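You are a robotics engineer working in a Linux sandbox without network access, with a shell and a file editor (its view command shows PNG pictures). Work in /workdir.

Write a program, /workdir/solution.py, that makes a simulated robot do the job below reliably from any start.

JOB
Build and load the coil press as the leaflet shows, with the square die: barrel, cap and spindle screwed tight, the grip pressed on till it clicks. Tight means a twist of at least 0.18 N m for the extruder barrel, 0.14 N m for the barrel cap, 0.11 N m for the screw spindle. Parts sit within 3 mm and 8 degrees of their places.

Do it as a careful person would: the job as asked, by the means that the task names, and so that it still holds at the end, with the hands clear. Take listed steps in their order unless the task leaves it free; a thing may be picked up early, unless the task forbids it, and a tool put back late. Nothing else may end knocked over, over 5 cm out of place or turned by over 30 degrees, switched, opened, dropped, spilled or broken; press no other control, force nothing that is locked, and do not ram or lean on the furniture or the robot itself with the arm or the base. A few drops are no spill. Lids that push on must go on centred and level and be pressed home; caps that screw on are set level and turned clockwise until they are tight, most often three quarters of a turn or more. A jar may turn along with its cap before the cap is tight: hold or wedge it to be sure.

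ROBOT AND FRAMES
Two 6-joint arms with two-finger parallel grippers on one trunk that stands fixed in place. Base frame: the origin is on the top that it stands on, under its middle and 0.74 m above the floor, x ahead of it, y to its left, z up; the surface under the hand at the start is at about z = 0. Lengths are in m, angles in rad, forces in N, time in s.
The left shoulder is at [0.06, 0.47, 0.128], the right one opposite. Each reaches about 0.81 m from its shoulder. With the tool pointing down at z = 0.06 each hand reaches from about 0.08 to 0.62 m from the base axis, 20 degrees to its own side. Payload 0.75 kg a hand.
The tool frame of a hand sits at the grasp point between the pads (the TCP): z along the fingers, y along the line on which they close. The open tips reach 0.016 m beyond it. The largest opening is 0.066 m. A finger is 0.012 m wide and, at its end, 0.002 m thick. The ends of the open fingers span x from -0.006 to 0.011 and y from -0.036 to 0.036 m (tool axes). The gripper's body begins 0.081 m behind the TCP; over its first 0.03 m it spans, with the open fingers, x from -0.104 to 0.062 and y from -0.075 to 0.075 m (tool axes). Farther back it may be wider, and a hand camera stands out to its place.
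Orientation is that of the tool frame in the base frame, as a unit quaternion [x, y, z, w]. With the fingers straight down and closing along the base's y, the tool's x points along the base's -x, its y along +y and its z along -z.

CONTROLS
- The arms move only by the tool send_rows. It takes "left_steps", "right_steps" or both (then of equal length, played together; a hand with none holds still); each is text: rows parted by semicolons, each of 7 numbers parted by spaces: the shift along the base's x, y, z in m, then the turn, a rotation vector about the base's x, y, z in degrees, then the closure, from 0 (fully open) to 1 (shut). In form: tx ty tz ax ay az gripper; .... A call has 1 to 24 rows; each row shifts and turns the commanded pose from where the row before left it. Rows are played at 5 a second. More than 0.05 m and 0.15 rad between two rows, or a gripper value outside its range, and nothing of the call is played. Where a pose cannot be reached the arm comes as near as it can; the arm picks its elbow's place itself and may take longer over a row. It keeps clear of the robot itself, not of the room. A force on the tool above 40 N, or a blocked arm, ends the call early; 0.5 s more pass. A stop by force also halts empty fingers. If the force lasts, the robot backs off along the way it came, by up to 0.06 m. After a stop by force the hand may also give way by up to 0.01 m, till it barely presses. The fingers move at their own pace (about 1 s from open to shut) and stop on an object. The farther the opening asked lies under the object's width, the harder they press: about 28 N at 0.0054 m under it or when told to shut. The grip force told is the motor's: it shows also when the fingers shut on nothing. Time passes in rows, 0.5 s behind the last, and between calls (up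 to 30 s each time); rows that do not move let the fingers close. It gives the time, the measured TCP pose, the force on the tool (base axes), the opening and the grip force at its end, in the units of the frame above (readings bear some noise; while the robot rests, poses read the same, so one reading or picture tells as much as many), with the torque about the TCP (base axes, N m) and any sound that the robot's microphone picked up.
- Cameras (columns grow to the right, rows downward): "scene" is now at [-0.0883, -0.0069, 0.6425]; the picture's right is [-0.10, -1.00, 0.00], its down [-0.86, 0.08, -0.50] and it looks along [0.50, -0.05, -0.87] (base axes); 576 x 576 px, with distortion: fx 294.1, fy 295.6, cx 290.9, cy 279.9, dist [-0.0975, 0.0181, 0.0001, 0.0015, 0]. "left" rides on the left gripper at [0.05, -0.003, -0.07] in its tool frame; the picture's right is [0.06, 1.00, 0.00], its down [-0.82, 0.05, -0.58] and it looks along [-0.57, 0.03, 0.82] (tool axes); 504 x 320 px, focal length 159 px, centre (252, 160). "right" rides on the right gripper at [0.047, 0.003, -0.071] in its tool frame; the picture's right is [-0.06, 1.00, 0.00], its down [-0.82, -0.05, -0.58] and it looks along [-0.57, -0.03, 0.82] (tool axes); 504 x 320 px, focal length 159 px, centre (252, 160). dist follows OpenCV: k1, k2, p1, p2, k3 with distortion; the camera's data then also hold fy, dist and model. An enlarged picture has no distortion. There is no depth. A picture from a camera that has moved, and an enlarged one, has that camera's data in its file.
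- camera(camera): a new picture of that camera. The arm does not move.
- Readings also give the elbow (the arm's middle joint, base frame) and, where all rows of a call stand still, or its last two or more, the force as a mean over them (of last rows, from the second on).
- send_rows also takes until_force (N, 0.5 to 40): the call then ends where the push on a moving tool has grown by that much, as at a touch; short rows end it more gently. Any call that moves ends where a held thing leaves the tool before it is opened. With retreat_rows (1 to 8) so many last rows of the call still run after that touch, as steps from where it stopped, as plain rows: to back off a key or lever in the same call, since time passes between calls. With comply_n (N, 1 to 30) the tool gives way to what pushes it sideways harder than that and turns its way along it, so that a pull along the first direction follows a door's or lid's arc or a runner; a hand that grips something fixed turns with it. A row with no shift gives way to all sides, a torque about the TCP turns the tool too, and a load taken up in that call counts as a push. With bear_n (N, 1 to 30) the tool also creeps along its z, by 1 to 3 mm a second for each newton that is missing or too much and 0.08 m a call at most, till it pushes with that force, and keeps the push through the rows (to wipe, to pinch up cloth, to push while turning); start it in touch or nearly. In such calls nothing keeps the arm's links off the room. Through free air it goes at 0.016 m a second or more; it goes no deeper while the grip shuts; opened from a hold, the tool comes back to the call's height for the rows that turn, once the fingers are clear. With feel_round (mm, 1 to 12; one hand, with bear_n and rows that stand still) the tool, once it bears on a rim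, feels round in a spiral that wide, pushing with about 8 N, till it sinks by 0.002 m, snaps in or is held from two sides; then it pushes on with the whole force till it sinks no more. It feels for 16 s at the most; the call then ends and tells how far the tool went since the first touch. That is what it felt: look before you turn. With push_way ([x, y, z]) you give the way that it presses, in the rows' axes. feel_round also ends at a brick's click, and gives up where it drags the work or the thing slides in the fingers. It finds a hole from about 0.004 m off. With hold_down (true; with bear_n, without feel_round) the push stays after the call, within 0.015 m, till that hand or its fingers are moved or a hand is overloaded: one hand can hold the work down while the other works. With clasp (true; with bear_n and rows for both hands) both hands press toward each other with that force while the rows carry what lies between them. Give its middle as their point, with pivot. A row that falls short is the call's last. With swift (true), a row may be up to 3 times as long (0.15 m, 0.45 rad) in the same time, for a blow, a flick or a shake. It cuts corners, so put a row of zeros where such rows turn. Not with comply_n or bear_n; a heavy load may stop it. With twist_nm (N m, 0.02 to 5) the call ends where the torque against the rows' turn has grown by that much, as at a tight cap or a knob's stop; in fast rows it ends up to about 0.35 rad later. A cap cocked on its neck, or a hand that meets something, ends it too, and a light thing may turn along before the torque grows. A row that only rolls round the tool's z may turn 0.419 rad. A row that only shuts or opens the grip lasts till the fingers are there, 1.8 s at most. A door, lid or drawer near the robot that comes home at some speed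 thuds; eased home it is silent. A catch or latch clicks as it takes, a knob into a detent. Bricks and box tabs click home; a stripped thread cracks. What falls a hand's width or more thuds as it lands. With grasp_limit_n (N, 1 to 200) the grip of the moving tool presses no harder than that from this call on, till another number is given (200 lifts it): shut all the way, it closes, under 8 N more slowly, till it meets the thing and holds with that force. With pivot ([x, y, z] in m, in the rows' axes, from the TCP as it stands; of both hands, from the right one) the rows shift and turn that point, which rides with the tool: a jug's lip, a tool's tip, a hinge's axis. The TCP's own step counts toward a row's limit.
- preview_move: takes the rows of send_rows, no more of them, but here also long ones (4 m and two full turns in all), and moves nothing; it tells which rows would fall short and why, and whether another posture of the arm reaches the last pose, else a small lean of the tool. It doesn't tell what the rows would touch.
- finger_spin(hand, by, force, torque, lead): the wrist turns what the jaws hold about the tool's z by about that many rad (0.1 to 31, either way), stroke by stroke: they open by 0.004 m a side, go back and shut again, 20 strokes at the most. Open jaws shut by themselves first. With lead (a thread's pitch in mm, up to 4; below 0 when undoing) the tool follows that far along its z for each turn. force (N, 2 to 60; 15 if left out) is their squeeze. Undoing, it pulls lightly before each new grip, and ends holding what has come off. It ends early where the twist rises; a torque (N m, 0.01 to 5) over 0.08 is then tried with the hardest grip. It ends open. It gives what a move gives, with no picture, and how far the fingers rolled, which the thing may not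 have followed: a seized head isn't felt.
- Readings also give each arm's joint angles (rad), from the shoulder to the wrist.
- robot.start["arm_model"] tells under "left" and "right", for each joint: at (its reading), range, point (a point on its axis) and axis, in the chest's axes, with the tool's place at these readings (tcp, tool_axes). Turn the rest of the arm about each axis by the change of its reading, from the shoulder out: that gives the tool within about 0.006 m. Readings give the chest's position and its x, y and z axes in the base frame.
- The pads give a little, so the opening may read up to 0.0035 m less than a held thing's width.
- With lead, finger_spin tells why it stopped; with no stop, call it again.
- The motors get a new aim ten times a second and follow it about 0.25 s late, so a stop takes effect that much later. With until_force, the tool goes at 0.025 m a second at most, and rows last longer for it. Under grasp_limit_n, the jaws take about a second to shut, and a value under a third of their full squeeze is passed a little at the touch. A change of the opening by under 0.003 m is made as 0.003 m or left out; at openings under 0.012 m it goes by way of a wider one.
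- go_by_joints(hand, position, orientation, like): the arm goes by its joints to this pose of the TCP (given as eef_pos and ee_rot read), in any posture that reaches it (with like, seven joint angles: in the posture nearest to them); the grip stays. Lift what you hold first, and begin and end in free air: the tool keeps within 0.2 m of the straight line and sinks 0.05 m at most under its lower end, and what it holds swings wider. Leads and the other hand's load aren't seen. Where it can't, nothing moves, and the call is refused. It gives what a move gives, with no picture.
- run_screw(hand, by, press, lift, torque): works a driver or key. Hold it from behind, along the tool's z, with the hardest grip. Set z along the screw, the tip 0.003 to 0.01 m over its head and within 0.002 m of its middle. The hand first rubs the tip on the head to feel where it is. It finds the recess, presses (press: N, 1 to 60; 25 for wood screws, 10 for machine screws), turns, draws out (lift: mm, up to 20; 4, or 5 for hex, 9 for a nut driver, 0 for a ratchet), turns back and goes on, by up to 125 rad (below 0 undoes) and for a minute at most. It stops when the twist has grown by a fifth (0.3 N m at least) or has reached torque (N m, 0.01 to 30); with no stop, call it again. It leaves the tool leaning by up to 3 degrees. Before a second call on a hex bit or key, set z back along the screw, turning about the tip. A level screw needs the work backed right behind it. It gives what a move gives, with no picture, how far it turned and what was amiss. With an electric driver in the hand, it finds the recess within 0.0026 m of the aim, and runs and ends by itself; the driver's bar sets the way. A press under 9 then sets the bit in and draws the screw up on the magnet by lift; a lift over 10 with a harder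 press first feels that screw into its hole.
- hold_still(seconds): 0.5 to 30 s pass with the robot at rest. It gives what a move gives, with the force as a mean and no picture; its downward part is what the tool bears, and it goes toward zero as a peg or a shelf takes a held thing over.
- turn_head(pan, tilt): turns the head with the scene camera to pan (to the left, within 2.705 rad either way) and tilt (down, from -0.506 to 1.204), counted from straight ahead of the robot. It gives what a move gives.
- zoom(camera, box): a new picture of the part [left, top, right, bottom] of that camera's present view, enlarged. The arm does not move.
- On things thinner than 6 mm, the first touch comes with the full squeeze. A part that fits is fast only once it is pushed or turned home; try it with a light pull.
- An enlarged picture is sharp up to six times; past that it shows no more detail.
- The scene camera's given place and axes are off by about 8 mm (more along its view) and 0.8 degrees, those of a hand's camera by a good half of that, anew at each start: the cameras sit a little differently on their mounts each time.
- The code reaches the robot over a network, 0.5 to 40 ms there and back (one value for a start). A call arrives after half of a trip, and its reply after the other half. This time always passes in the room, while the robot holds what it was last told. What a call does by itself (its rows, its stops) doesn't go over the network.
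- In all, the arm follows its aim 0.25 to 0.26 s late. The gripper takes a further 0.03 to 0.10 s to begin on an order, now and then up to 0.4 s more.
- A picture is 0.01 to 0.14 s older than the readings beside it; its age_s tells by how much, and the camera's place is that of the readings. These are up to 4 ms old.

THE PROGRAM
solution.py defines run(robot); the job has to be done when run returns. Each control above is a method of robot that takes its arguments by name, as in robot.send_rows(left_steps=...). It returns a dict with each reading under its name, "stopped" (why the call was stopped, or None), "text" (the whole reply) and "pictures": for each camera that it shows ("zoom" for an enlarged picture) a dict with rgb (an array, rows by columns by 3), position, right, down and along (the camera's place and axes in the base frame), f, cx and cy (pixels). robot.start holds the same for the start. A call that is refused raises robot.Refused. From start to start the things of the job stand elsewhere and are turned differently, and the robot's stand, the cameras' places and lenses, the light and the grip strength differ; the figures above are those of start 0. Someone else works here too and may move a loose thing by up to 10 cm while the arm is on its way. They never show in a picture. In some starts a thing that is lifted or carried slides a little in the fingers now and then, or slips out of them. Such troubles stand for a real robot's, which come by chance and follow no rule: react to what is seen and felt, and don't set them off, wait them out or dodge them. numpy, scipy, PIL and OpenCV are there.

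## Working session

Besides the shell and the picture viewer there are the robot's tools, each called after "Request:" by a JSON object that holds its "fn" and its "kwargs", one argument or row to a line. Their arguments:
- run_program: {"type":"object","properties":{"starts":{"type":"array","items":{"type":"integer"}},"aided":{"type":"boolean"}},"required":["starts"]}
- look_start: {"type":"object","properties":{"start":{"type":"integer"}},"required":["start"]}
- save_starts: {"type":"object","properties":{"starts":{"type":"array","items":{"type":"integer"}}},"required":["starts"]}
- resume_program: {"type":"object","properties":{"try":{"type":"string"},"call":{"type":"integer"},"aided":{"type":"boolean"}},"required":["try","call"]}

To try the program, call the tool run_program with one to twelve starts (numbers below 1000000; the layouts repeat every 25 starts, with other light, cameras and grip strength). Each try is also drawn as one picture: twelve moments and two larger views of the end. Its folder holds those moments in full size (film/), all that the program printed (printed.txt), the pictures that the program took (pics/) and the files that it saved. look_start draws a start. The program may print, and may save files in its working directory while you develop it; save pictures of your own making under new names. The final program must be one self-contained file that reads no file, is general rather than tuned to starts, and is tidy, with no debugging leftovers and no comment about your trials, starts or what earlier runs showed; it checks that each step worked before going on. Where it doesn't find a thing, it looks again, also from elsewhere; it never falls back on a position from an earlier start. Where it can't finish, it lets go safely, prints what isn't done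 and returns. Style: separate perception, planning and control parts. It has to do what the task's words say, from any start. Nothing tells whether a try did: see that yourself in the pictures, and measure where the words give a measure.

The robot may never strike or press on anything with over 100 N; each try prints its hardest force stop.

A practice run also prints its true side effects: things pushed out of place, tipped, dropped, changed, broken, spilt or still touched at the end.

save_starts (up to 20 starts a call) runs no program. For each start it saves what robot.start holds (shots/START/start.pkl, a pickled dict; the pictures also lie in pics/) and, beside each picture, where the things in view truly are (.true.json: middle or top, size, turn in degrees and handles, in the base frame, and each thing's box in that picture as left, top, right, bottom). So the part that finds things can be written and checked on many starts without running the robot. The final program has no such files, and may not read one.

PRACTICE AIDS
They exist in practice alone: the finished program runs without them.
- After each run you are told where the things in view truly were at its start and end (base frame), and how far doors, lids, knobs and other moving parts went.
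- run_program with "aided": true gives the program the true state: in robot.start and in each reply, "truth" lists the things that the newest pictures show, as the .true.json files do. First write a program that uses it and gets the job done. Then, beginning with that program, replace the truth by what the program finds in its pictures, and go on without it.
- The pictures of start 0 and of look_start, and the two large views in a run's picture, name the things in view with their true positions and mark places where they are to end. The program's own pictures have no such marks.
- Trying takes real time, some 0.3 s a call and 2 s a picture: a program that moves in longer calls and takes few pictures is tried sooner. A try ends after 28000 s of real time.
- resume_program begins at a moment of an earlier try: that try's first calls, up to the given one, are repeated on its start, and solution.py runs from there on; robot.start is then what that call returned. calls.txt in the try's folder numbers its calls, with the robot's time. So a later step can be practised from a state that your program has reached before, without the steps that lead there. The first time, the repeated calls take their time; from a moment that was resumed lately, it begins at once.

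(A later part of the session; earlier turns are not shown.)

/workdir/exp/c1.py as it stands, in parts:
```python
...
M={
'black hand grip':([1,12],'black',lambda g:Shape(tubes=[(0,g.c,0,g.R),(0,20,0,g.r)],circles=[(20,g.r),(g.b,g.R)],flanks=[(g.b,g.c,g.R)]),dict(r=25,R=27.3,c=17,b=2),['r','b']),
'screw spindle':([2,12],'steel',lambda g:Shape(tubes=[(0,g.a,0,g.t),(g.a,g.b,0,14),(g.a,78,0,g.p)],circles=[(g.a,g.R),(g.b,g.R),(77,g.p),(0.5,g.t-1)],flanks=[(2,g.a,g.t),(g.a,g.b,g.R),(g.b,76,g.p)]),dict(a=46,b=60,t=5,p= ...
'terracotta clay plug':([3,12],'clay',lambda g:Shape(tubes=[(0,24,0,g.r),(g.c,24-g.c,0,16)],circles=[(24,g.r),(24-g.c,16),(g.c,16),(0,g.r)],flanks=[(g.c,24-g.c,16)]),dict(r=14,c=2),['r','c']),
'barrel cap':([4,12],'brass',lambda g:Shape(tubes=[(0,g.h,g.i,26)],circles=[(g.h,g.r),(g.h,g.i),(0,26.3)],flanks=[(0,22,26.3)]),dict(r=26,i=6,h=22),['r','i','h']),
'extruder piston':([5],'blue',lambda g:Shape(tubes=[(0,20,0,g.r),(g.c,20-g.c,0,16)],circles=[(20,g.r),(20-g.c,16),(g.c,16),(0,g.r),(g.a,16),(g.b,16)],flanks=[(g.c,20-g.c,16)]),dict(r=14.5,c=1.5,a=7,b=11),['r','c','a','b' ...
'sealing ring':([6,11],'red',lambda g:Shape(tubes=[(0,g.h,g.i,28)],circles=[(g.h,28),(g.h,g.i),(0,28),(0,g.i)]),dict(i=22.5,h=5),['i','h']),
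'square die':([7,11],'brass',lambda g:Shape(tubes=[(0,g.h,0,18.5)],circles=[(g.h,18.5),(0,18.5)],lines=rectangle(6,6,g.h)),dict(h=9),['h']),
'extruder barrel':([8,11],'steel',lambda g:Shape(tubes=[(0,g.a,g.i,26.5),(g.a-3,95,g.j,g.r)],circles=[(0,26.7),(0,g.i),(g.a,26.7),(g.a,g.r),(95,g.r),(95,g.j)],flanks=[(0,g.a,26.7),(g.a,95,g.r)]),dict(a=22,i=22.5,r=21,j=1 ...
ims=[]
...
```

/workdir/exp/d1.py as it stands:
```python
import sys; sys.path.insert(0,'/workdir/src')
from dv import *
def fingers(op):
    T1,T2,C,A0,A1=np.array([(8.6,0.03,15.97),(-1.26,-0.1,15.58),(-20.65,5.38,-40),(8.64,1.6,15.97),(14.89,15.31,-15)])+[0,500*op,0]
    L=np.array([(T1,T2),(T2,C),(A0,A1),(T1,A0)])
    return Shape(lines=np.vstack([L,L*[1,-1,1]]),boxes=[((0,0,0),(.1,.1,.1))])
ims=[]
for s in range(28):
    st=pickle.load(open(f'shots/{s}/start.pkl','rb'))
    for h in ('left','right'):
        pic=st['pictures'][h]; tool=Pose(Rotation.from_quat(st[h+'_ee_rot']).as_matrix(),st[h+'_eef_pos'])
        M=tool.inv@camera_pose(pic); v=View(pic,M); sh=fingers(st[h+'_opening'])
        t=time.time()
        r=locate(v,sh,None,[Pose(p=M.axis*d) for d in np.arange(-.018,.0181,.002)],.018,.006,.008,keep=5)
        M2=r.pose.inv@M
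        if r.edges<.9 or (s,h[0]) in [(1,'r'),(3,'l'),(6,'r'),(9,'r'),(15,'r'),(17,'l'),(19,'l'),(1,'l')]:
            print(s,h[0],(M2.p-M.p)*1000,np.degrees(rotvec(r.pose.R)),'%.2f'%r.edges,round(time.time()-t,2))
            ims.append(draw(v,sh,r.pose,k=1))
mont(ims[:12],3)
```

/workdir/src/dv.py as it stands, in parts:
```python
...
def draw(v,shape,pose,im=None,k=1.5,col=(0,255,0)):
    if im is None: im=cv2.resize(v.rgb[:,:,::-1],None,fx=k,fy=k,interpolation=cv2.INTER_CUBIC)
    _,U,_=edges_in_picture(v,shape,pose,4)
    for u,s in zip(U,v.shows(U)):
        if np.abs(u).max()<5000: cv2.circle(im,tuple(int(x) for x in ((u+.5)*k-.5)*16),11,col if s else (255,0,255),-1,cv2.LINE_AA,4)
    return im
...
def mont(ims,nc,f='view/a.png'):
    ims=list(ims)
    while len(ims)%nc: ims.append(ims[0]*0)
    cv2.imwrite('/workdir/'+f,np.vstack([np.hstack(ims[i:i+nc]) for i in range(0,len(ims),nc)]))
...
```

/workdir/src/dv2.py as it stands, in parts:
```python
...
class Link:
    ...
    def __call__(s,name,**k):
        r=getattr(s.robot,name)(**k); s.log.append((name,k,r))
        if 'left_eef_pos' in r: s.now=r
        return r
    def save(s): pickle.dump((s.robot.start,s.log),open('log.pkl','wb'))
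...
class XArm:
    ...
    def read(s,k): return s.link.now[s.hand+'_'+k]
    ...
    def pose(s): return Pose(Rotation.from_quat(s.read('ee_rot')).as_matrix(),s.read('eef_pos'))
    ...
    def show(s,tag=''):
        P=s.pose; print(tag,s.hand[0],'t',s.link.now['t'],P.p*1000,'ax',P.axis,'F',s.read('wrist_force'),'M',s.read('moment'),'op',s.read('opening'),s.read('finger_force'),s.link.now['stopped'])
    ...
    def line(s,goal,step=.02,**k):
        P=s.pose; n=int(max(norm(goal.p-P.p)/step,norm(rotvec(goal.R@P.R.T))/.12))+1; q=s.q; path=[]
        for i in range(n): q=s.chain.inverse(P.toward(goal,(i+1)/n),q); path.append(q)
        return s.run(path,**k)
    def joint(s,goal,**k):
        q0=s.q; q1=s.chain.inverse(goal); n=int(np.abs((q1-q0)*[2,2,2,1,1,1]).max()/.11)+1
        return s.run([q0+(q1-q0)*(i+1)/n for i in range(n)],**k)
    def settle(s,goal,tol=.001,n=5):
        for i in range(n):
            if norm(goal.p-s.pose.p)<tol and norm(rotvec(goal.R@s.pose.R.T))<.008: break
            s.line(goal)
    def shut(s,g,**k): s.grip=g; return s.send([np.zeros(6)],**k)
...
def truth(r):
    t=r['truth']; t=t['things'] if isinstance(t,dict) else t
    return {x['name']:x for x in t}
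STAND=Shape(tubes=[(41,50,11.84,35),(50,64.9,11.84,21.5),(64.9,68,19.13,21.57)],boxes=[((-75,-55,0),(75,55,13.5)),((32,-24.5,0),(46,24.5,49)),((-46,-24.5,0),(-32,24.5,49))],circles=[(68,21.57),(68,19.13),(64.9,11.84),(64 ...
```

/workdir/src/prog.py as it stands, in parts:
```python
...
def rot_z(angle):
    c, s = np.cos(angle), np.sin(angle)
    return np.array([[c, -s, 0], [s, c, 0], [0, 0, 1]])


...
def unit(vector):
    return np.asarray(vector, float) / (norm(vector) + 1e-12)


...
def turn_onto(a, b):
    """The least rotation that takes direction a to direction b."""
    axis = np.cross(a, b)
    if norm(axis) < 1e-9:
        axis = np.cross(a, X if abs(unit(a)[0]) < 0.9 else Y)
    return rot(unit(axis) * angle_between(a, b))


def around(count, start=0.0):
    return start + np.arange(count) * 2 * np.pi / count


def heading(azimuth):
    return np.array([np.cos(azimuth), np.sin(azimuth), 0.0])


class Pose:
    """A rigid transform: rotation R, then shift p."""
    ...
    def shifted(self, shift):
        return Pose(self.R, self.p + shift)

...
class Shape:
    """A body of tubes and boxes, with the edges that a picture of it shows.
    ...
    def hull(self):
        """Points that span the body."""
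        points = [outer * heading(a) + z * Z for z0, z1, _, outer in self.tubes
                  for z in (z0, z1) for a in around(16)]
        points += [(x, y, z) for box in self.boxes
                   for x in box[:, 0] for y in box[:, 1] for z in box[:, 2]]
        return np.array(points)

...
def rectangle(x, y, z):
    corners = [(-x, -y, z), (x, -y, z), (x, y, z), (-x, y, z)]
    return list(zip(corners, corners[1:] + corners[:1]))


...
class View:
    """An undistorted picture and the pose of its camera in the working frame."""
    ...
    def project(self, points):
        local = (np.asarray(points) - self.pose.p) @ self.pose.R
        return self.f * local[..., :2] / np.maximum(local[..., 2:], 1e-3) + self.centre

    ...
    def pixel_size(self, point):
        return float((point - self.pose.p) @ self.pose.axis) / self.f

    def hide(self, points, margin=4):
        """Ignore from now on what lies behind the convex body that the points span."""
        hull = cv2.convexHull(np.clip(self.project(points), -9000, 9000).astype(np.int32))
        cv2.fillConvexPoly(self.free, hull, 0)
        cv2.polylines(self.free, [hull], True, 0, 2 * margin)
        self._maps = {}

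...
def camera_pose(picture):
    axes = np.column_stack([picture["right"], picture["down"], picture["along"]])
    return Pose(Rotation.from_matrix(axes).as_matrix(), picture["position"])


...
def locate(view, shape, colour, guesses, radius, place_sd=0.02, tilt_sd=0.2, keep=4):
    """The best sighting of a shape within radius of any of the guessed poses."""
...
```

View /workdir/view/a.png

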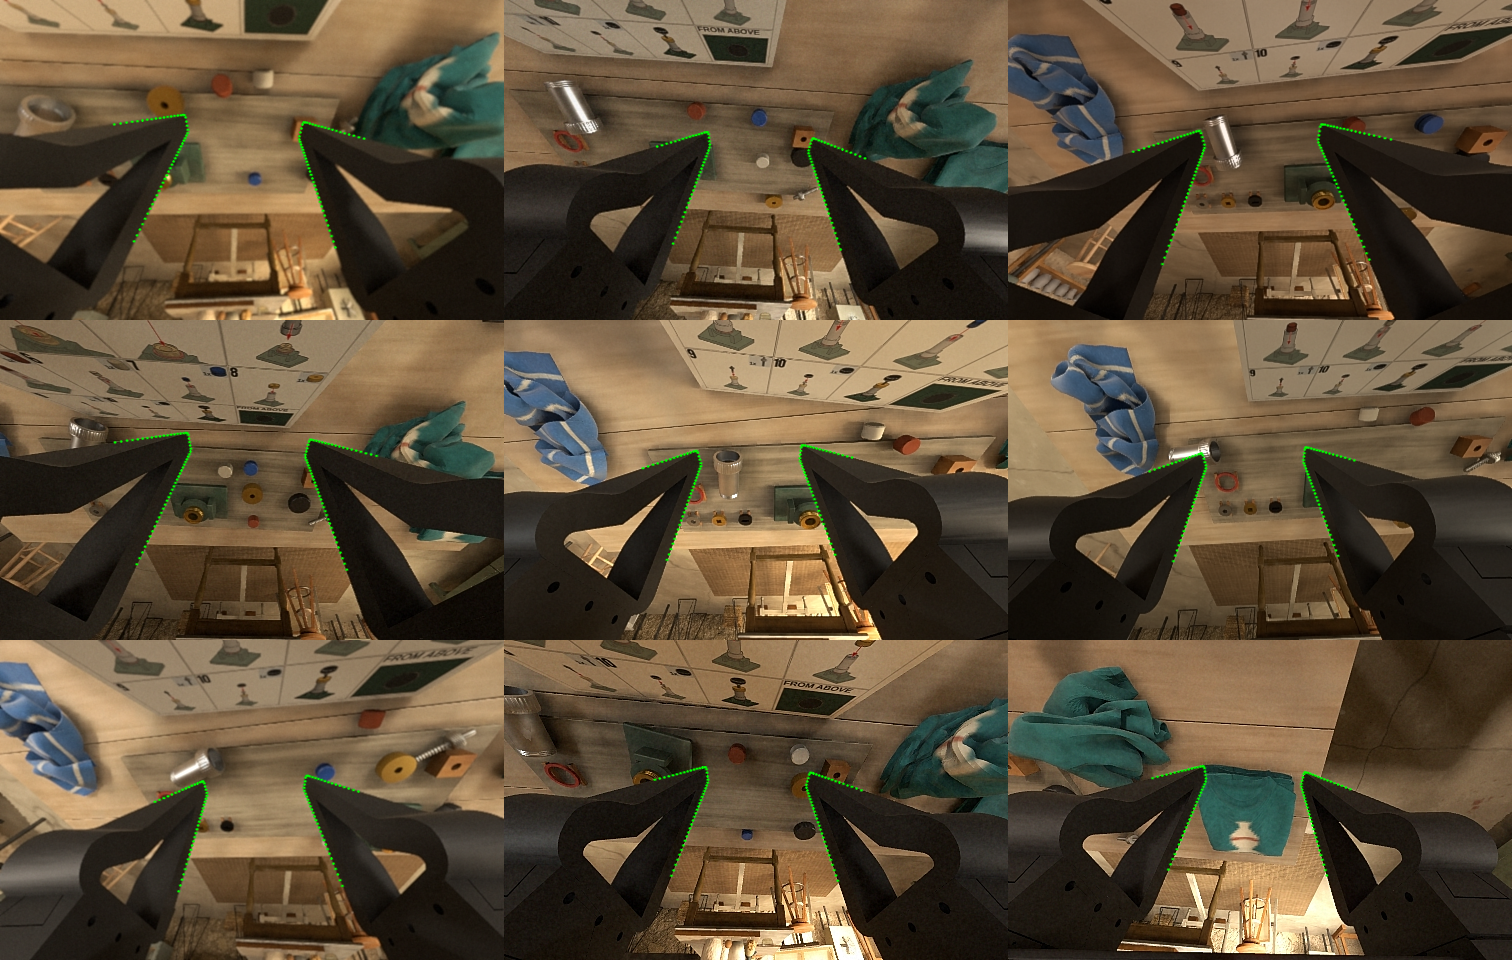

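```bash
cd /workdir
python - <<'E'
import sys; sys.path.insert(0,'/workdir/src')
from dv import *
st,log=pickle.load(open('runs/006_start8/log.pkl','rb'))
Zs=[r['pictures']['zoom'] for n,k,r,t in log if n=='zoom']
print([z['rgb'].shape for z in Zs], Zs[6].keys())
ims=[cv2.resize(Zs[i]['rgb'][:,:,::-1],(672,426)) for i in (6,7,8,2,1,4)]
mont(ims,2)
E
```

```text
[(320, 504, 3), (320, 504, 3), (320, 504, 3), (320, 504, 3), (320, 504, 3), (320, 504, 3), (320, 504, 3), (320, 504, 3), (320, 504, 3), (576, 576, 3), (576, 576, 3)] dict_keys(['position', 'right', 'down', 'along', 'f', 'cx', 'cy', 'age_s', 'rgb'])
```

View /workdir/view/a.png

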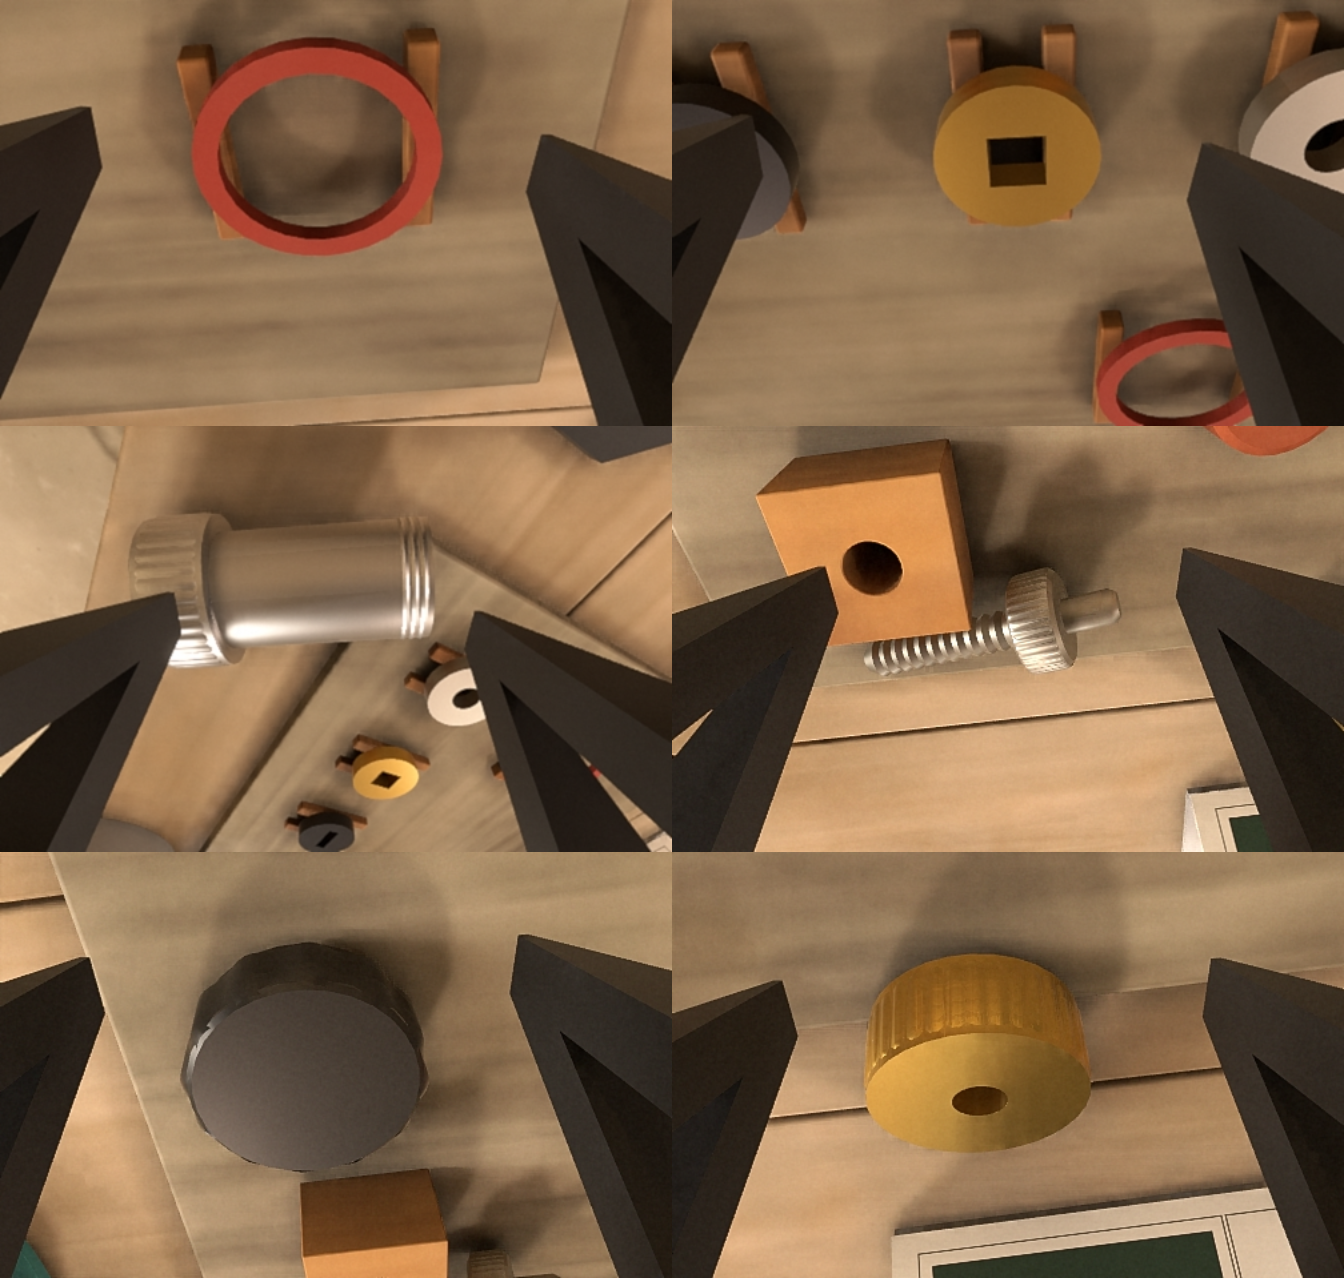

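```bash
cd /workdir; cat >> src/dv2.py <<'E'
def fingers(op):
    T1,T2,C,A0,A1=np.array([(8.6,0.03,15.97),(-1.26,-0.1,15.58),(-20.65,5.38,-40),(8.64,1.6,15.97),(14.89,15.31,-15)])+[0,500*op,0]
    L=np.array([(T1,T2),(T2,C),(A0,A1),(T1,A0)])
    return Shape(lines=np.vstack([L,L*[1,-1,1]]),boxes=[((0,0,0),(.1,.1,.1))])
FH=np.array([(8.6,0,16),(-1.3,-.1,15.6),(-20.65,5.4,-40),(8.64,1.6,16),(14.9,15.3,-15),(18,50,-40),(-26,7,-55),(-25,50,-55)])/1000
def calibrate(a):
    pic=a.link.robot.start['pictures'][a.hand]; st=a.link.robot.start
    tool=Pose(Rotation.from_quat(st[a.hand+'_ee_rot']).as_matrix(),st[a.hand+'_eef_pos'])
    M=tool.inv@camera_pose(pic); v=View(pic,M); sh=fingers(st[a.hand+'_opening'])
    r=locate(v,sh,None,[Pose(p=M.axis*d) for d in np.arange(-.018,.0181,.002)],.018,.006,.004,keep=5)
    a.mount=r.pose.inv@M; a.pic=pic; a.given=M
def look(a,pts=None,margin=.015):
    T=a.pose
    if pts is None: pic=a.link('camera',camera=a.hand)['pictures'][a.hand]
    else:
        v=View(a.pic,T@a.mount); u=v.project(pts); m=margin/v.pixel_size(pts.mean(0))
        lo,hi=u.min(0)-m,u.max(0)+m; k=np.clip(((hi-lo)/v.size).max(),1/5,1); half=v.size*k/2; c=np.clip((lo+hi)/2,half,v.size-half)
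        pic=a.link('zoom',camera=a.hand,box=[float(x) for x in (*(c-half),*(c+half))])['pictures']['zoom']
    v=View(pic,T@a.mount)
    for s in (1,-1): v.hide(T((FH+[0,a.read('opening')/2,0])*[1,s,1]))
    return v
P={
'grip':('black hand grip','black',Shape(tubes=[(0,17,0,27.3),(0,20,0,25)],circles=[(20,24.95),(3,27.5)],flanks=[(3,17,27.5)]),20),
'spindle':('screw spindle','steel',Shape(tubes=[(0,46,0,4.9),(46,60.3,0,14),(46,78,0,4)],circles=[(46,14),(60.3,14),(77,4),(0.5,3.9)],flanks=[(2,46,4.9),(46,60.3,14),(60.3,76,4)]),78),
'terra':('terracotta clay plug','clay',Shape(tubes=[(0,24,0,14),(2,22,0,16)],circles=[(24,14),(22,16),(2,16),(0,14)],flanks=[(2,22,16)]),24),
'white':('white clay plug','white',Shape(tubes=[(0,24,0,14),(2,22,0,16)],circles=[(24,14),(22,16),(2,16),(0,14)],flanks=[(2,22,16)]),24),
'cap':('barrel cap','brass',Shape(tubes=[(0,21.8,6.4,26.1)],circles=[(21.8,26.1),(21.8,6.4),(0,26.3)],flanks=[(0,22,26.3)]),22),
'piston':('extruder piston','blue',Shape(tubes=[(0,20,0,14.5),(1.5,18.5,0,16)],circles=[(20,14.5),(18.5,16),(1.5,16),(0,14.5),(8.3,16),(11.7,16)],flanks=[(1.5,18.5,16)]),20),
'ring':('sealing ring','red',Shape(tubes=[(0,4.9,22.3,28)],circles=[(4.9,28),(4.9,22.3),(0,28),(0,22.3)]),5),
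'die':('square die','brass',Shape(tubes=[(0,9,0,18.5)],circles=[(9,18.5),(0,18.5)],lines=rectangle(6,6,9)),9),
'barrel':('extruder barrel','steel',Shape(tubes=[(0,21,22.1,26.5),(18,95,17.3,21)],circles=[(0,26.7),(0,22.1),(21,26.7),(21,21),(95,21),(95,17.3)],flanks=[(0,21,26.7),(21,95,21)]),95)}
def guesses(c,h,lying,yaw=0):
    if lying: return [Pose(turn_onto(Z,heading(a)+Z*e),c-unit(heading(a)+Z*e)*h/2) for a in around(24) for e in (-.12,.12)]
    return [Pose(turn_onto(Z,a)@rot_z(yaw),c-unit(a)*h/2) for a in [Z]+[Z+.45*heading(a) for a in around(8)]]
CROPS=[]
def see(a,shape,col,G,radius=.02,tag='',hide=None,**k):
    G=G if isinstance(G,list) else [G]
    v=look(a,np.vstack([g(shape.hull if shape is not STAND else shape.hull[:96]) for g in G]),radius+.006)
    if hide is not None: v.hide(hide)
    s=locate(v,shape,col,G,radius,**k)
    im=draw(v,shape,s.pose,k=1); cv2.putText(im,'%s %.2f %.2f'%(tag,s.edges,s.shown),(3,13),0,0.45,(0,255,255),1,cv2.LINE_AA); CROPS.append(im)
    return s.pose
def dump():
    for i in range(0,len(CROPS),12):
        ims=CROPS[i:i+12]; ims+= [ims[0]*0]*(-len(ims)%3); cv2.imwrite('m%d.png'%(i//12),np.vstack([np.hstack(ims[j:j+3]) for j in range(0,len(ims),3)]))
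def axial(a,pose,z,R0):
    """tool pose with the finger tips at height z on the part"""
    R=turn_onto(R0[:,2],-pose.axis)@R0
    return Pose(R,pose.at(z+.016)-R[:,0]*.003)
def pick_axial(a,n,c,z,force,yaw=0,roll=0):
    name,col,sh,h=P[n]; G=a.tool(np.array(c)+Z*.075,0,roll); a.joint(G.shifted(Z*.06)); a.settle(G,.004)
    p=see(a,sh,col,guesses(np.array(c),h/1000,False,yaw),.025,n)
    G=axial(a,p,z,G.R); a.settle(G.shifted(-G.axis*(h/1000-z+.008)),.002)
    p=see(a,sh,col,p,.004,n); G=axial(a,p,z,G.R); a.settle(G,.0007); print(n,'off',G.inv(a.pose.p)*1000)
    a.shut(1,grasp_limit_n=force); a.show('shut'); held=a.pose.inv@p
    a.line(a.pose.shifted(Z*.05)); 
    p=see(a,sh,col,a.pose@held,.004,n+' held'); h2=a.pose.inv@p; print('held',held.p*1000,h2.p*1000,h2.axis,a.read('opening'))
    return h2
def align(a,held,goal,keep_yaw=False):
    T=a.pose; part=T@held
    R=goal.R@part.R.T if keep_yaw else turn_onto(part.axis,goal.axis)
    return Pose(R@part.R,goal.p)@held.inv
E
cat > solution.py <<'E'
import sys; sys.path.insert(0,'/workdir/src')
from dv2 import *
def run(robot):
    L=Link(robot); R=XArm(L,'right'); A=XArm(L,'left'); T=truth(robot.start); calibrate(R); calibrate(A)
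    try:
        R.joint(R.tool(np.array([.3,-.55,.3])))
        t=T['extruder stand']; S=Pose(rot_z(np.radians(t['yaw'])),[*t['centre'][:2],.012])
        a=A
        for n,z,force,seat in (('ring',.0003,3,.050),('die',.004,10,.065)):
            held=pick_axial(a,n,T[P[n][0]]['centre'],z,force,np.radians(T[P[n][0]]['yaw']))
            a.line(a.pose.shifted(Z*.07)); G=a.tool(S.at(.068+.016+.03)); G=G.shifted(-G.R[:,0]*.045); a.joint(G.shifted(Z*.03)); a.settle(G,.003)
            S2=see(a,STAND,'brass',S,.02,'stand',hide=(a.pose@held)(P[n][2].hull)); print(S2.p*1000,S2.axis)
            if n=='die':
                k=round(((a.pose@held).yaw-S2.yaw)/(np.pi/2)); S2=S2@Pose(rot_z(k*np.pi/2))
            G=align(a,held,S2@Pose(p=[0,0,.068]),n=='die'); a.settle(G.shifted(S2.axis*.015),.002); a.settle(G.shifted(S2.axis*.004),.0005); print('off',G.inv(a.pose.p)*1000)
            p=see(a,P[n][2],P[n][1],a.pose@held,.002,n+' over'); print((a.pose.inv@p).p*1000)
            G=G.shifted(S2.axis*(seat-.068)); a.line(G,.002); a.show('down'); print('off',G.inv(a.pose.p)*1000)
            see(a,P[n][2],P[n][1],a.pose@held,.002,n+' down')
            a.shut(0); a.line(a.pose.shifted(Z*.03)); p=see(a,P[n][2],P[n][1],S2@Pose(p=[0,0,seat]),.004,n+' left'); print('rel',(S2.inv@p).p*1000,(S2.inv@p).axis)
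            a.line(a.pose.shifted(Z*.05))
    finally: L.save(); dump()
E
```

```text
(no output)
```

Request:
{"fn": "run_program", "kwargs": {
  "starts": [8],
  "aided": true
}}

```text
start 8: the program ran to its end; ended at 95 s after 81 calls; force stops 0; side effects: none; picture: runs/011_start8/film.png
truly, at the start (base frame, m): extruder stand middle [0.17, -0.025, 0.046], turned -90.0 degrees; sealing ring middle [0.21, 0.245, 0.023], turned -90.0 degrees; square die middle [0.12, 0.195, 0.023], turned -90.0 degrees; terracotta clay plug middle [0.236, -0.213, 0.024], turned 29.0 degrees; white clay plug middle [0.13, -0.137, 0.024], turned 170.0 degrees; extruder piston middle [0.034, -0.185, 0.01], turned 180.0 degrees; extruder barrel middle [0.022, 0.281, 0.029], turned 123.0 degrees; barrel cap middle [0.33, -0.169, 0.02], turned 162.0 degrees; screw spindle middle [0.297, -0.283, 0.024], turned -8.0 degrees; black hand grip middle [0.194, -0.317, 0.022], turned -40.0 degrees; coil press leaflet middle [0.493, 0.004, 0.133], turned -88.0 degrees; coil press ware board middle [0.19, -0.025, 0.02], turned -90.0 degrees; strap die middle [0.12, 0.125, 0.023], turned -90.0 degrees; round die middle [0.12, 0.265, 0.023], turned -90.0 degrees; blue towel middle [0.377, 0.441, 0.019], its own corners [[0.434, 0.523, 0.001], [0.484, 0.376, 0.002], [0.388, 0.366, 0.029], [0.263, 0.481, 0.001]], 25% lying open; teal t-shirt middle [0.318, -0.515, 0.035], its own corners (two of the hem, then the upper outer ends) [[0.238, -0.509, 0.002], [0.317, -0.489, 0.001], [0.336, -0.613, 0.001], [0.258, -0.441, 0.003]], the middle of its top edge [0.411, -0.567, 0.002], 18% lying open
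truly, at the end (base frame, m): extruder stand middle [0.168, -0.023, 0.046], turned -90.0 degrees; sealing ring middle [0.207, 0.238, 0.02], turned -78.0 degrees; square die middle [0.12, 0.193, 0.023], turned -84.0 degrees; terracotta clay plug middle [0.236, -0.213, 0.024], turned 29.0 degrees; white clay plug middle [0.13, -0.137, 0.024], turned 170.0 degrees; extruder piston middle [0.034, -0.185, 0.01], turned 180.0 degrees; extruder barrel middle [0.022, 0.281, 0.029], turned 123.0 degrees; barrel cap middle [0.33, -0.169, 0.02], turned 162.0 degrees; screw spindle middle [0.297, -0.283, 0.024], turned -8.0 degrees; black hand grip middle [0.194, -0.317, 0.022], turned -40.0 degrees; coil press ware board middle [0.19, -0.025, 0.02], turned -90.0 degrees; strap die middle [0.12, 0.125, 0.023], turned -90.0 degrees; teal t-shirt middle [0.318, -0.515, 0.035], its own corners (two of the hem, then the upper outer ends) [[0.238, -0.509, 0.002], [0.317, -0.489, 0.001], [0.336, -0.613, 0.001], [0.258, -0.441, 0.003]], the middle of its top edge [0.411, -0.567, 0.002], 18% lying open; round die middle [0.12, 0.265, 0.023], turned -90.0 degrees; coil press leaflet middle [0.493, 0.004, 0.133], turned -88.0 degrees; folded teal t-shirt middle [0.155, -0.768, 0.031], turned -89.0 degrees
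ring off [ 0.27 -0.35  0.59]
shut l t 24.5 [200.  237.9  43.2] ax [-0.2   0.03 -0.98] F [-0.5, 0.7, -7.2] M [-0.24, -0.16, 0.03] op 0.0 26.1 None
held [ 4.57  0.43 18.25] [-0.27  4.27 19.57] [ 0.18 -0.06 -0.98] 0.0
[150.41 -24.56  14.03] [0.12 0.03 0.99]
off [ 0.84  0.41 -4.51]
[-3.21  6.97 23.17]
down l t 45.4 [159.1 -26.7  90.4] ax [-0.21  0.12 -0.97] F [4.4, -11.7, 15.6] M [0.43, 0.05, -0.12] op 0.0 26.6 None
off [ 0.23  1.01 -7.37]
rel [-2.25  0.07 55.44] [ 0.11 -0.01  0.99]
die off [-1.06 -1.23 -1.09]
shut l t 71.9 [109.4 192.2  40.9] ax [-0.09 -0.04 -0.99] F [1.6, -7.3, 0.5] M [0.09, -0.04, -0.01] op 0.0361 9.2 None
held [ 4.    1.46 21.24] [ 4.93  0.29 20.31] [-0.03  0.19 -0.98] 0.0334
[148.3  -22.55  14.29] [0.12 0.03 0.99]
off [ 0.02  0.4  -4.2 ]
[10.16  2.27 15.47]
down l t 90.8 [154.6 -23.7  99.9] ax [ 0.07 -0.04 -1.  ] F [1.2, -7.0, 5.8] M [0.39, 0.02, 0.0] op 0.0 26.1 None
off [ 0.94 -0.28 -0.75]
rel [-5.12 -4.03 66.17] [0.03 0.13 0.99]
```

View /workdir/runs/011_start8/m0.png

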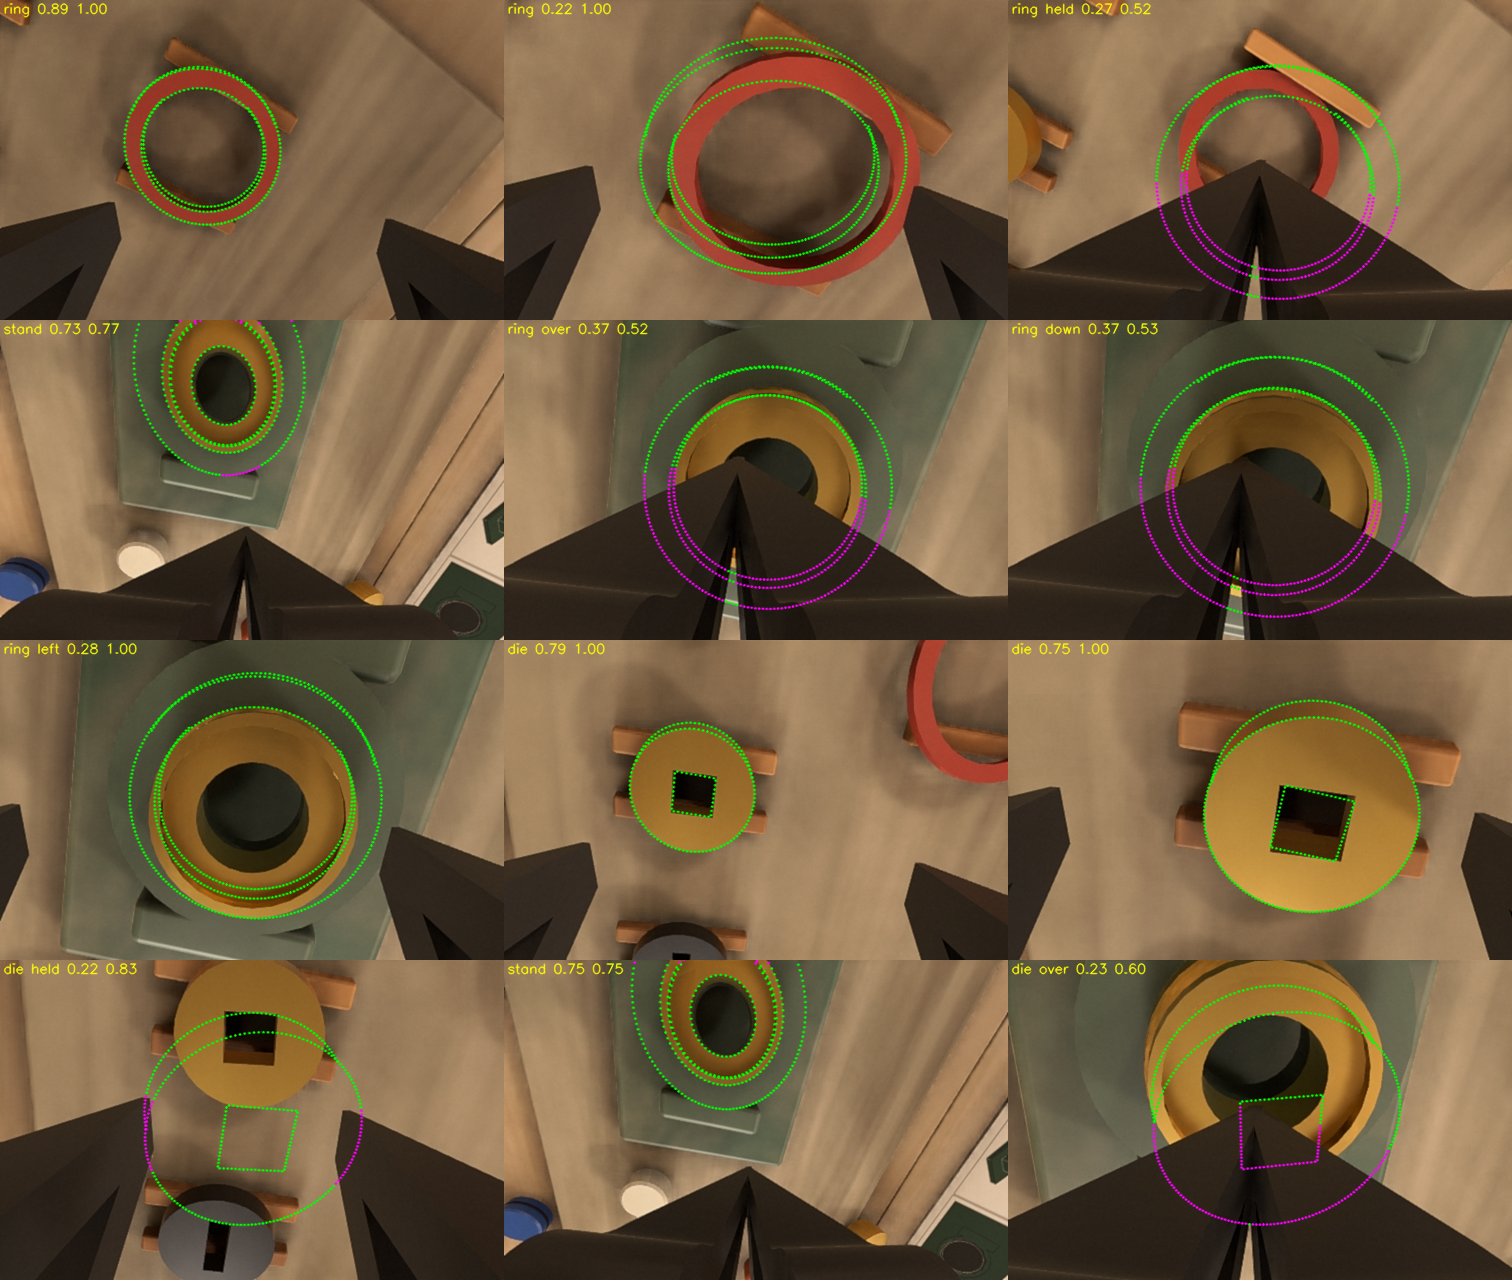

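```bash
cd /workdir; cat > lg.py <<'E'
import sys,pickle,glob,numpy as np
from scipy.spatial.transform import Rotation
np.set_printoptions(precision=1, suppress=True, linewidth=220)
d=sorted(glob.glob('/workdir/runs/%03d_*'%int(sys.argv[1])))[0]; h=sys.argv[2]; a,b=int(sys.argv[3]),int(sys.argv[4])
st,log=pickle.load(open(d+'/log.pkl','rb'))
for i,(n,k,r) in list(enumerate(log))[a:b]:
    if 'left_eef_pos' not in r: print(i,n); continue
    rows=k.get(h+'_steps'); s=''
    if rows: W=np.array([[float(x) for x in w.split()] for w in rows.split(';')]); s='%d %s g%.2f'%(len(W),W[:,:6].sum(0)*[1e3,1e3,1e3,1,1,1],W[-1,6])
    elif n=='send_rows': s='other'
    R=Rotation.from_quat(r[h+'_ee_rot']).as_matrix()
    print(i,n[:6],'t%.1f'%r['t'],s,{x:y for x,y in k.items() if 'steps' not in x and x!='hand'} or '','->',np.array(r[h+'_eef_pos'])*1e3,np.degrees(R[:2,2]),'F',np.round(r[h+'_wrist_force']).astype(int),'op %.1f %.0f'%(r[h+'_opening']*1e3,r[h+'_finger_force']),(r['stopped'] or '')[:90])
E
python lg.py 11 left 0 100
```

```text
0 send_r t5.5 other  -> [315.  161.8 236.2] [-0.3  0.5] F [ 2 -2  2] op 66.0 0 
1 send_r t8.8 14 [-106.8   84.3  -75.4   -0.9   -1.1  -56.4] g0.00  -> [209.2 246.3 162.3] [-0.8 -0.7] F [ 7 -9  4] op 66.0 0 
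2 send_r t10.1 4 [  0.3  -0.6 -70.8   1.9   0.   -0.2] g0.00  -> [208.1 246.2  99.4] [0.1 0.4] F [ 2 -1  7] op 66.0 0 
3 send_r t10.8 1 [ 4.3 -4.8  1.9 -1.  -0.3  0.2] g0.00  -> [209.8 244.   97.5] [ 0.3 -0. ] F [-4  5  2] op 66.0 0 
4 send_r t11.5 1 [ 0.7  0.3  9.8 -1.6 -0.8  0.8] g0.00  -> [211.2 244.  100.3] [ 0.1 -1. ] F [ 2 -5 -4] op 66.0 0 
5 send_r t12.2 1 [-1.6  1.6 -9.6  2.3  1.  -0.5] g0.00  -> [211.1 245.2  97.5] [ 0.1 -0.1] F [-3  6 -1] op 66.0 0 
6 zoom
7 send_r t13.6 3 [-16.1  -3.5 -51.3  -4.    5.8   0.1] g0.00  -> [195.2 239.6  48.4] [-5.4 -3.8] F [ 0 -3  7] op 66.0 0 
8 send_r t14.3 1 [ 3.7 -4.9  3.3 -1.  -0.4 -0.1] g0.00  -> [195.7 238.7  47.4] [-5.3 -4.2] F [-4  7  3] op 66.0 0 
9 send_r t15.0 1 [ 2.8 -3.4 11.3 -1.8 -1.2 -0.1] g0.00  -> [197.7 236.6  51.7] [-5. -5.] F [ 1  0 -8] op 66.0 0 
10 send_r t15.8 1 [-2.5  2.2 -9.5  1.9  1.2  0. ] g0.00  -> [197.1 237.   50.9] [-5.3 -4.7] F [-5  8 -1] op 66.0 0 
11 zoom
12 send_r t16.9 2 [ 2.7  2.8 -9.6  6.5  6.9 -0.9] g0.00  -> [198.9 240.2  40.7] [-11.9   2. ] F [-8  9 -1] op 66.0 0 
13 send_r t17.7 1 [-0.1 -0.9  0.6  0.1 -0.1 -0.5] g0.00  -> [199.8 239.5  40.5] [-12.1   2.4] F [-7  8 -2] op 66.0 0 
14 send_r t18.4 1 [-1.2  0.4  6.7 -1.3 -0.9  0.4] g0.00  -> [199.7 238.8  43.4] [-12.   2.] F [ 7 -8 -3] op 66.0 0 
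15 send_r t19.1 1 [ -2.    3.2 -11.    1.7   1.    0.1] g0.00  -> [199.2 240.   40.4] [-12.1   2.1] F [ 1 -1  5] op 66.0 0 
16 send_r t19.8 1 [ 4.1 -6.  12.4 -2.  -1.6 -0.2] g0.00  -> [198.7 239.5  40.9] [-11.9   2.3] F [ 0  2 -9] op 66.0 0 
17 send_r t24.5 1 [0. 0. 0. 0. 0. 0.] g1.00 {'grasp_limit_n': 3} -> [200.  237.9  43.2] [-11.5   1.8] F [ 0  1 -7] op 0.0 26 
18 send_r t25.6 3 [-0.4  1.3 50.1  0.1 -0.1  0.3] g1.00  -> [199.7 238.6  91.6] [-11.6   2. ] F [ -1   1 -10] op 0.0 26 
19 zoom
20 send_r t27.1 4 [-1.   1.4 70.2  0.1 -0.   0.4] g1.00  -> [199.5 238.3 160.4] [-11.7   1.9] F [-1  0 -9] op 0.0 26 
21 send_r t32.4 24 [  -3.6 -283.9   -7.    -1.7   -8.8  -19. ] g1.00  -> [198.1 -46.2 156.9] [-1.3  1.7] F [ -8  30 -10] op 0.0 26 
22 send_r t33.5 3 [-17.5 -24.  -11.9  -0.7  -1.1  -2. ] g1.00  -> [181.4 -70.9 144.2] [-0.3  0.9] F [ -7  31 -10] op 0.0 26 
23 send_r t34.2 1 [ -1.6   1.9 -15.7  -1.2  -0.3  -0.5] g1.00  -> [180.4 -71.3 111.6] [-0.2  1.8] F [  8 -32   5] op 0.0 26 
24 send_r t34.9 1 [ 1.1  3.  14.3 -1.8 -0.2  0.1] g1.00  -> [179.8 -69.  125.8] [ 0.2 -0.1] F [  7 -33   5] op 0.0 26 
25 zoom
26 send_r t36.4 3 [-19.6  45.  -10.3   7.7  12.7  -1.5] g1.00  -> [158.1 -23.8 119.4] [-12.1   6.9] F [  6 -24   2] op 0.0 26 
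27 send_r t37.1 1 [  2.5  -1.1 -11.3   1.3   0.5  -0.4] g1.00  -> [160.5 -21.9 122.3] [-12.4   7.1] F [-8 25 -6] op 0.0 26 
28 send_r t37.8 1 [-0.7 -3.3 -6.2  0.4 -0.2  0.1] g1.00  -> [160.6 -22.8 116.7] [-12.5   7.6] F [-6 24 -4] op 0.0 26 
29 send_r t38.7 1 [ 0.  -2.3 -0.6 -0.2 -0.1 -0.5] g1.00  -> [161.7 -26.2 116.6] [-12.3   7.1] F [-7 26 -6] op 0.0 26 
30 send_r t39.4 1 [ -2.8   2.  -14.6   0.6   0.2  -0.1] g1.00  -> [161.  -25.6 103.8] [-12.3   7.5] F [  3 -10   6] op 0.0 26 
31 send_r t40.1 1 [-2.1 -0.8 17.  -1.8 -0.4  0.2] g1.00  -> [157.8 -25.5 102.1] [-12.4   7.7] F [  8 -24   2] op 0.0 26 
32 send_r t40.8 1 [ 2.7 -1.4  5.7 -0.6 -0.2  0.4] g1.00  -> [157.6 -25.4 103.7] [-12.3   7.8] F [-2  2 -8] op 0.0 26 
33 send_r t41.5 1 [ 1.1  2.  -2.   0.2  0.2 -0.1] g1.00  -> [158.8 -25.2 105.5] [-12.3   7.6] F [-2  8 -8] op 0.0 26 
34 send_r t42.3 1 [ 0.5 -0.3 -0.3 -0.2  0.  -0. ] g1.00  -> [160.  -25.3 105.7] [-12.6   7.4] F [ 2 -4 -5] op 0.0 26 
35 zoom
36 send_r t45.4 12 [ -4.3   0.4 -40.2   2.    0.3  -0.3] g1.00  -> [159.1 -26.7  90.4] [-12.1   6.7] F [  4 -12  16] op 0.0 27 
37 zoom
38 send_r t51.1 1 [0. 0. 0. 0. 0. 0.] g0.00  -> [165.1 -25.7  89.6] [-11.7   6.6] F [4 3 8] op 10.1 0 
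39 send_r t52.6 2 [ 0.3 -2.8 51.9 -2.5 -0.5 -0. ] g0.00  -> [157.2 -27.1 114.7] [-12.3   6.9] F [-2  8 -8] op 65.7 0 
40 zoom
41 send_r t53.9 3 [-0.6 -0.3 32.   1.9  0.7 -0. ] g0.00  -> [157.6 -28.4 163.7] [-12.2   6.7] F [ -8  29 -10] op 65.7 0 
42 send_r t59.2 24 [-37.8 214.4   8.7  -7.6 -12.5   1.6] g0.00  -> [119.1 183.4 175.5] [-0.5 -0.5] F [  4 -12   5] op 65.7 0 
43 send_r t59.9 1 [-1.5 11.3 -5.  -0.3 -0.5 -0.1] g0.00  -> [118.1 195.4 170.9] [ 0.3 -0.9] F [  3 -12   4] op 65.7 0 
44 send_r t61.2 4 [  1.5   0.9 -76.2   1.6   0.5   0.2] g0.00  -> [118.5 195.8 102.4] [ 0.1 -0.4] F [ 0 -3  7] op 65.7 0 
45 send_r t61.9 1 [ 1.5 -0.7 -4.4  0.4  0.1  0.2] g0.00  -> [119.4 195.3  97.2] [ 0.2 -0.5] F [-1 -2  7] op 65.7 0 
46 send_r t62.6 1 [ 0.9 -1.9  2.   0.2  0.2  0.2] g0.00  -> [120.2 197.6  94.2] [-0.5  0.7] F [-4 11 -4] op 65.7 0 
47 send_r t63.4 1 [-0.  -3.4 12.  -2.3 -0.8  0.2] g0.00  -> [120.7 196.4  98.1] [-0.2 -0. ] F [ 0  1 -8] op 65.7 0 
48 zoom
49 send_r t64.7 3 [-17.6   1.6 -57.6  -0.2   6.8  -0.1] g0.00  -> [105.4 193.4  53. ] [-6.  -2.4] F [ 0 -2  6] op 65.7 0 
50 send_r t65.4 1 [-0.9 -5.3  2.5 -0.6  0.1 -0.1] g0.00  -> [104.7 193.2  51.4] [-6.2 -2. ] F [-2 12 -1] op 65.7 0 
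51 zoom
52 send_r t66.2 1 [  6.    6.1 -16.4   1.3  -0.8   0.1] g0.00  -> [109.2 193.4  40.3] [-5.8 -1.9] F [ 0 -3  7] op 65.7 0 
53 send_r t67.0 1 [ 1.8 -5.1  2.  -0.6 -0.6 -0.2] g0.00  -> [110.8 194.4  37.9] [-5.1 -1.5] F [-3 12  1] op 65.7 0 
54 send_r t67.7 1 [ 0.9 -3.  10.7 -1.9 -0.2  0.1] g0.00  -> [111.2 192.5  41.6] [-5.3 -2.2] F [-1  2 -8] op 65.7 0 
55 send_r t68.4 1 [ -2.5   7.2 -13.2   2.5   0.5  -0. ] g0.00  -> [111.1 193.3  38.6] [-5.4 -1.6] F [0 2 3] op 65.7 0 
56 send_r t69.2 1 [-0.3 -2.8  9.5 -2.  -0.4  0.1] g0.00  -> [109.6 192.   40.7] [-5.2 -2.3] F [  3 -12  -2] op 65.7 0 
57 send_r t71.9 1 [0. 0. 0. 0. 0. 0.] g1.00 {'grasp_limit_n': 10} -> [109.4 192.2  40.9] [-5.4 -2.3] F [ 2 -7  0] op 36.1 9 
58 send_r t73.0 3 [ 1.5 -3.7 54.6 -0.9 -0.4  0.2] g1.00  -> [110.  190.4  91. ] [-5.1 -2.9] F [ 0  0 -9] op 33.4 0 
59 zoom
60 send_r t74.1 4 [ 0.1  1.8 70.4  0.  -0.1  0.3] g1.00  -> [110.  190.3  91.9] [-5.  -2.8] F [ 0 -3  2] op 18.6 0 stopped in row 1 (left hand): the held thing left the tool; the commanded pose is now the 
61 send_r t79.4 24 [  60.1 -228.4   61.1    2.9   -3.6   -1. ] g1.00  -> [170.5 -36.6 148.1] [-1.9  0.1] F [-4 26 -8] op 0.0 26 
62 send_r t81.3 7 [  9.  -31.9  -4.8   0.6  -1.3   0.7] g1.00  -> [180.4 -70.3 143.4] [-0.4  1.1] F [-6 31 -9] op 0.0 26 
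63 send_r t82.2 1 [ -0.6   1.4 -14.3  -1.5  -0.5  -0.1] g1.00  -> [179.2 -70.2 110.8] [-0.2  1.5] F [  9 -34   6] op 0.0 26 
64 send_r t83.0 1 [ 1.4  1.7 15.2 -1.5 -0.1 -0.1] g1.00  -> [179.2 -69.4 126.2] [ 0.1 -0.2] F [  8 -34   6] op 0.0 26 
65 zoom
66 send_r t84.3 3 [-23.6  45.3  -9.8  -1.8  -4.5  -5.8] g1.00  -> [158.  -24.5 121.2] [ 4.1 -2.4] F [  3 -23   2] op 0.0 26 
67 send_r t85.0 1 [ -0.8   0.9 -20.4   2.1   0.2   0.1] g1.00  -> [157.8 -22.3 118.3] [ 4.6 -2.2] F [ 2 -8  6] op 0.0 26 
68 send_r t85.7 1 [ 1.5 -1.9 -0.3 -0.1  0.3  0.6] g1.00  -> [157.8 -22.9 118. ] [ 4.6 -2.4] F [0 0 3] op 0.0 26 
69 send_r t86.4 1 [ -4.5   0.7 -15.9   0.7   0.4  -0.1] g1.00  -> [154.6 -22.9 104.7] [ 4.1 -1.9] F [ 1 -5  6] op 0.0 26 
70 send_r t87.1 1 [ 3.3 -1.9  3.  -0.3 -0.3 -0.1] g1.00  -> [154.9 -22.6 101.6] [ 3.9 -1.5] F [-3 15 -1] op 0.0 26 
71 send_r t87.9 1 [-0.9 -3.4 19.8 -2.6 -0.7  0. ] g1.00  -> [156.1 -24.7 103.2] [ 4.3 -2.1] F [ 2 -9 -4] op 0.0 26 
72 send_r t88.6 1 [-0.8  0.3  2.9 -0.1  0.2  0.2] g1.00  -> [155.9 -25.  104.5] [ 4.3 -2.2] F [ 0  2 -8] op 0.0 26 
73 send_r t89.3 1 [1.8 1.  1.6 0.  0.1 0.3] g1.00  -> [155.5 -24.3 106.4] [ 4.2 -2. ] F [ 0  2 -8] op 0.0 26 
74 zoom
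75 send_r t90.8 4 [ -2.8   2.8 -28.3   2.5   0.2  -0.3] g1.00  -> [154.6 -23.7  99.9] [ 4.2 -2.2] F [ 1 -7  6] op 0.0 26 
76 zoom
77 send_r t92.4 1 [0. 0. 0. 0. 0. 0.] g0.00  -> [154.1 -23.2  98.9] [ 4.2 -2. ] F [-2 10  0] op 66.0 0 
78 send_r t93.3 2 [-0.4 -1.8 50.6 -2.3 -0.2 -0.2] g0.00  -> [153.8 -24.4 129.3] [ 4.1 -2.1] F [-1  4 -8] op 66.0 0 
79 zoom
80 send_r t94.7 3 [-0.  -1.8 34.1  1.8  0.4  0. ] g0.00  -> [153.6 -26.  180.8] [ 4.  -2.4] F [ -3  21 -10] op 66.0 0 
```

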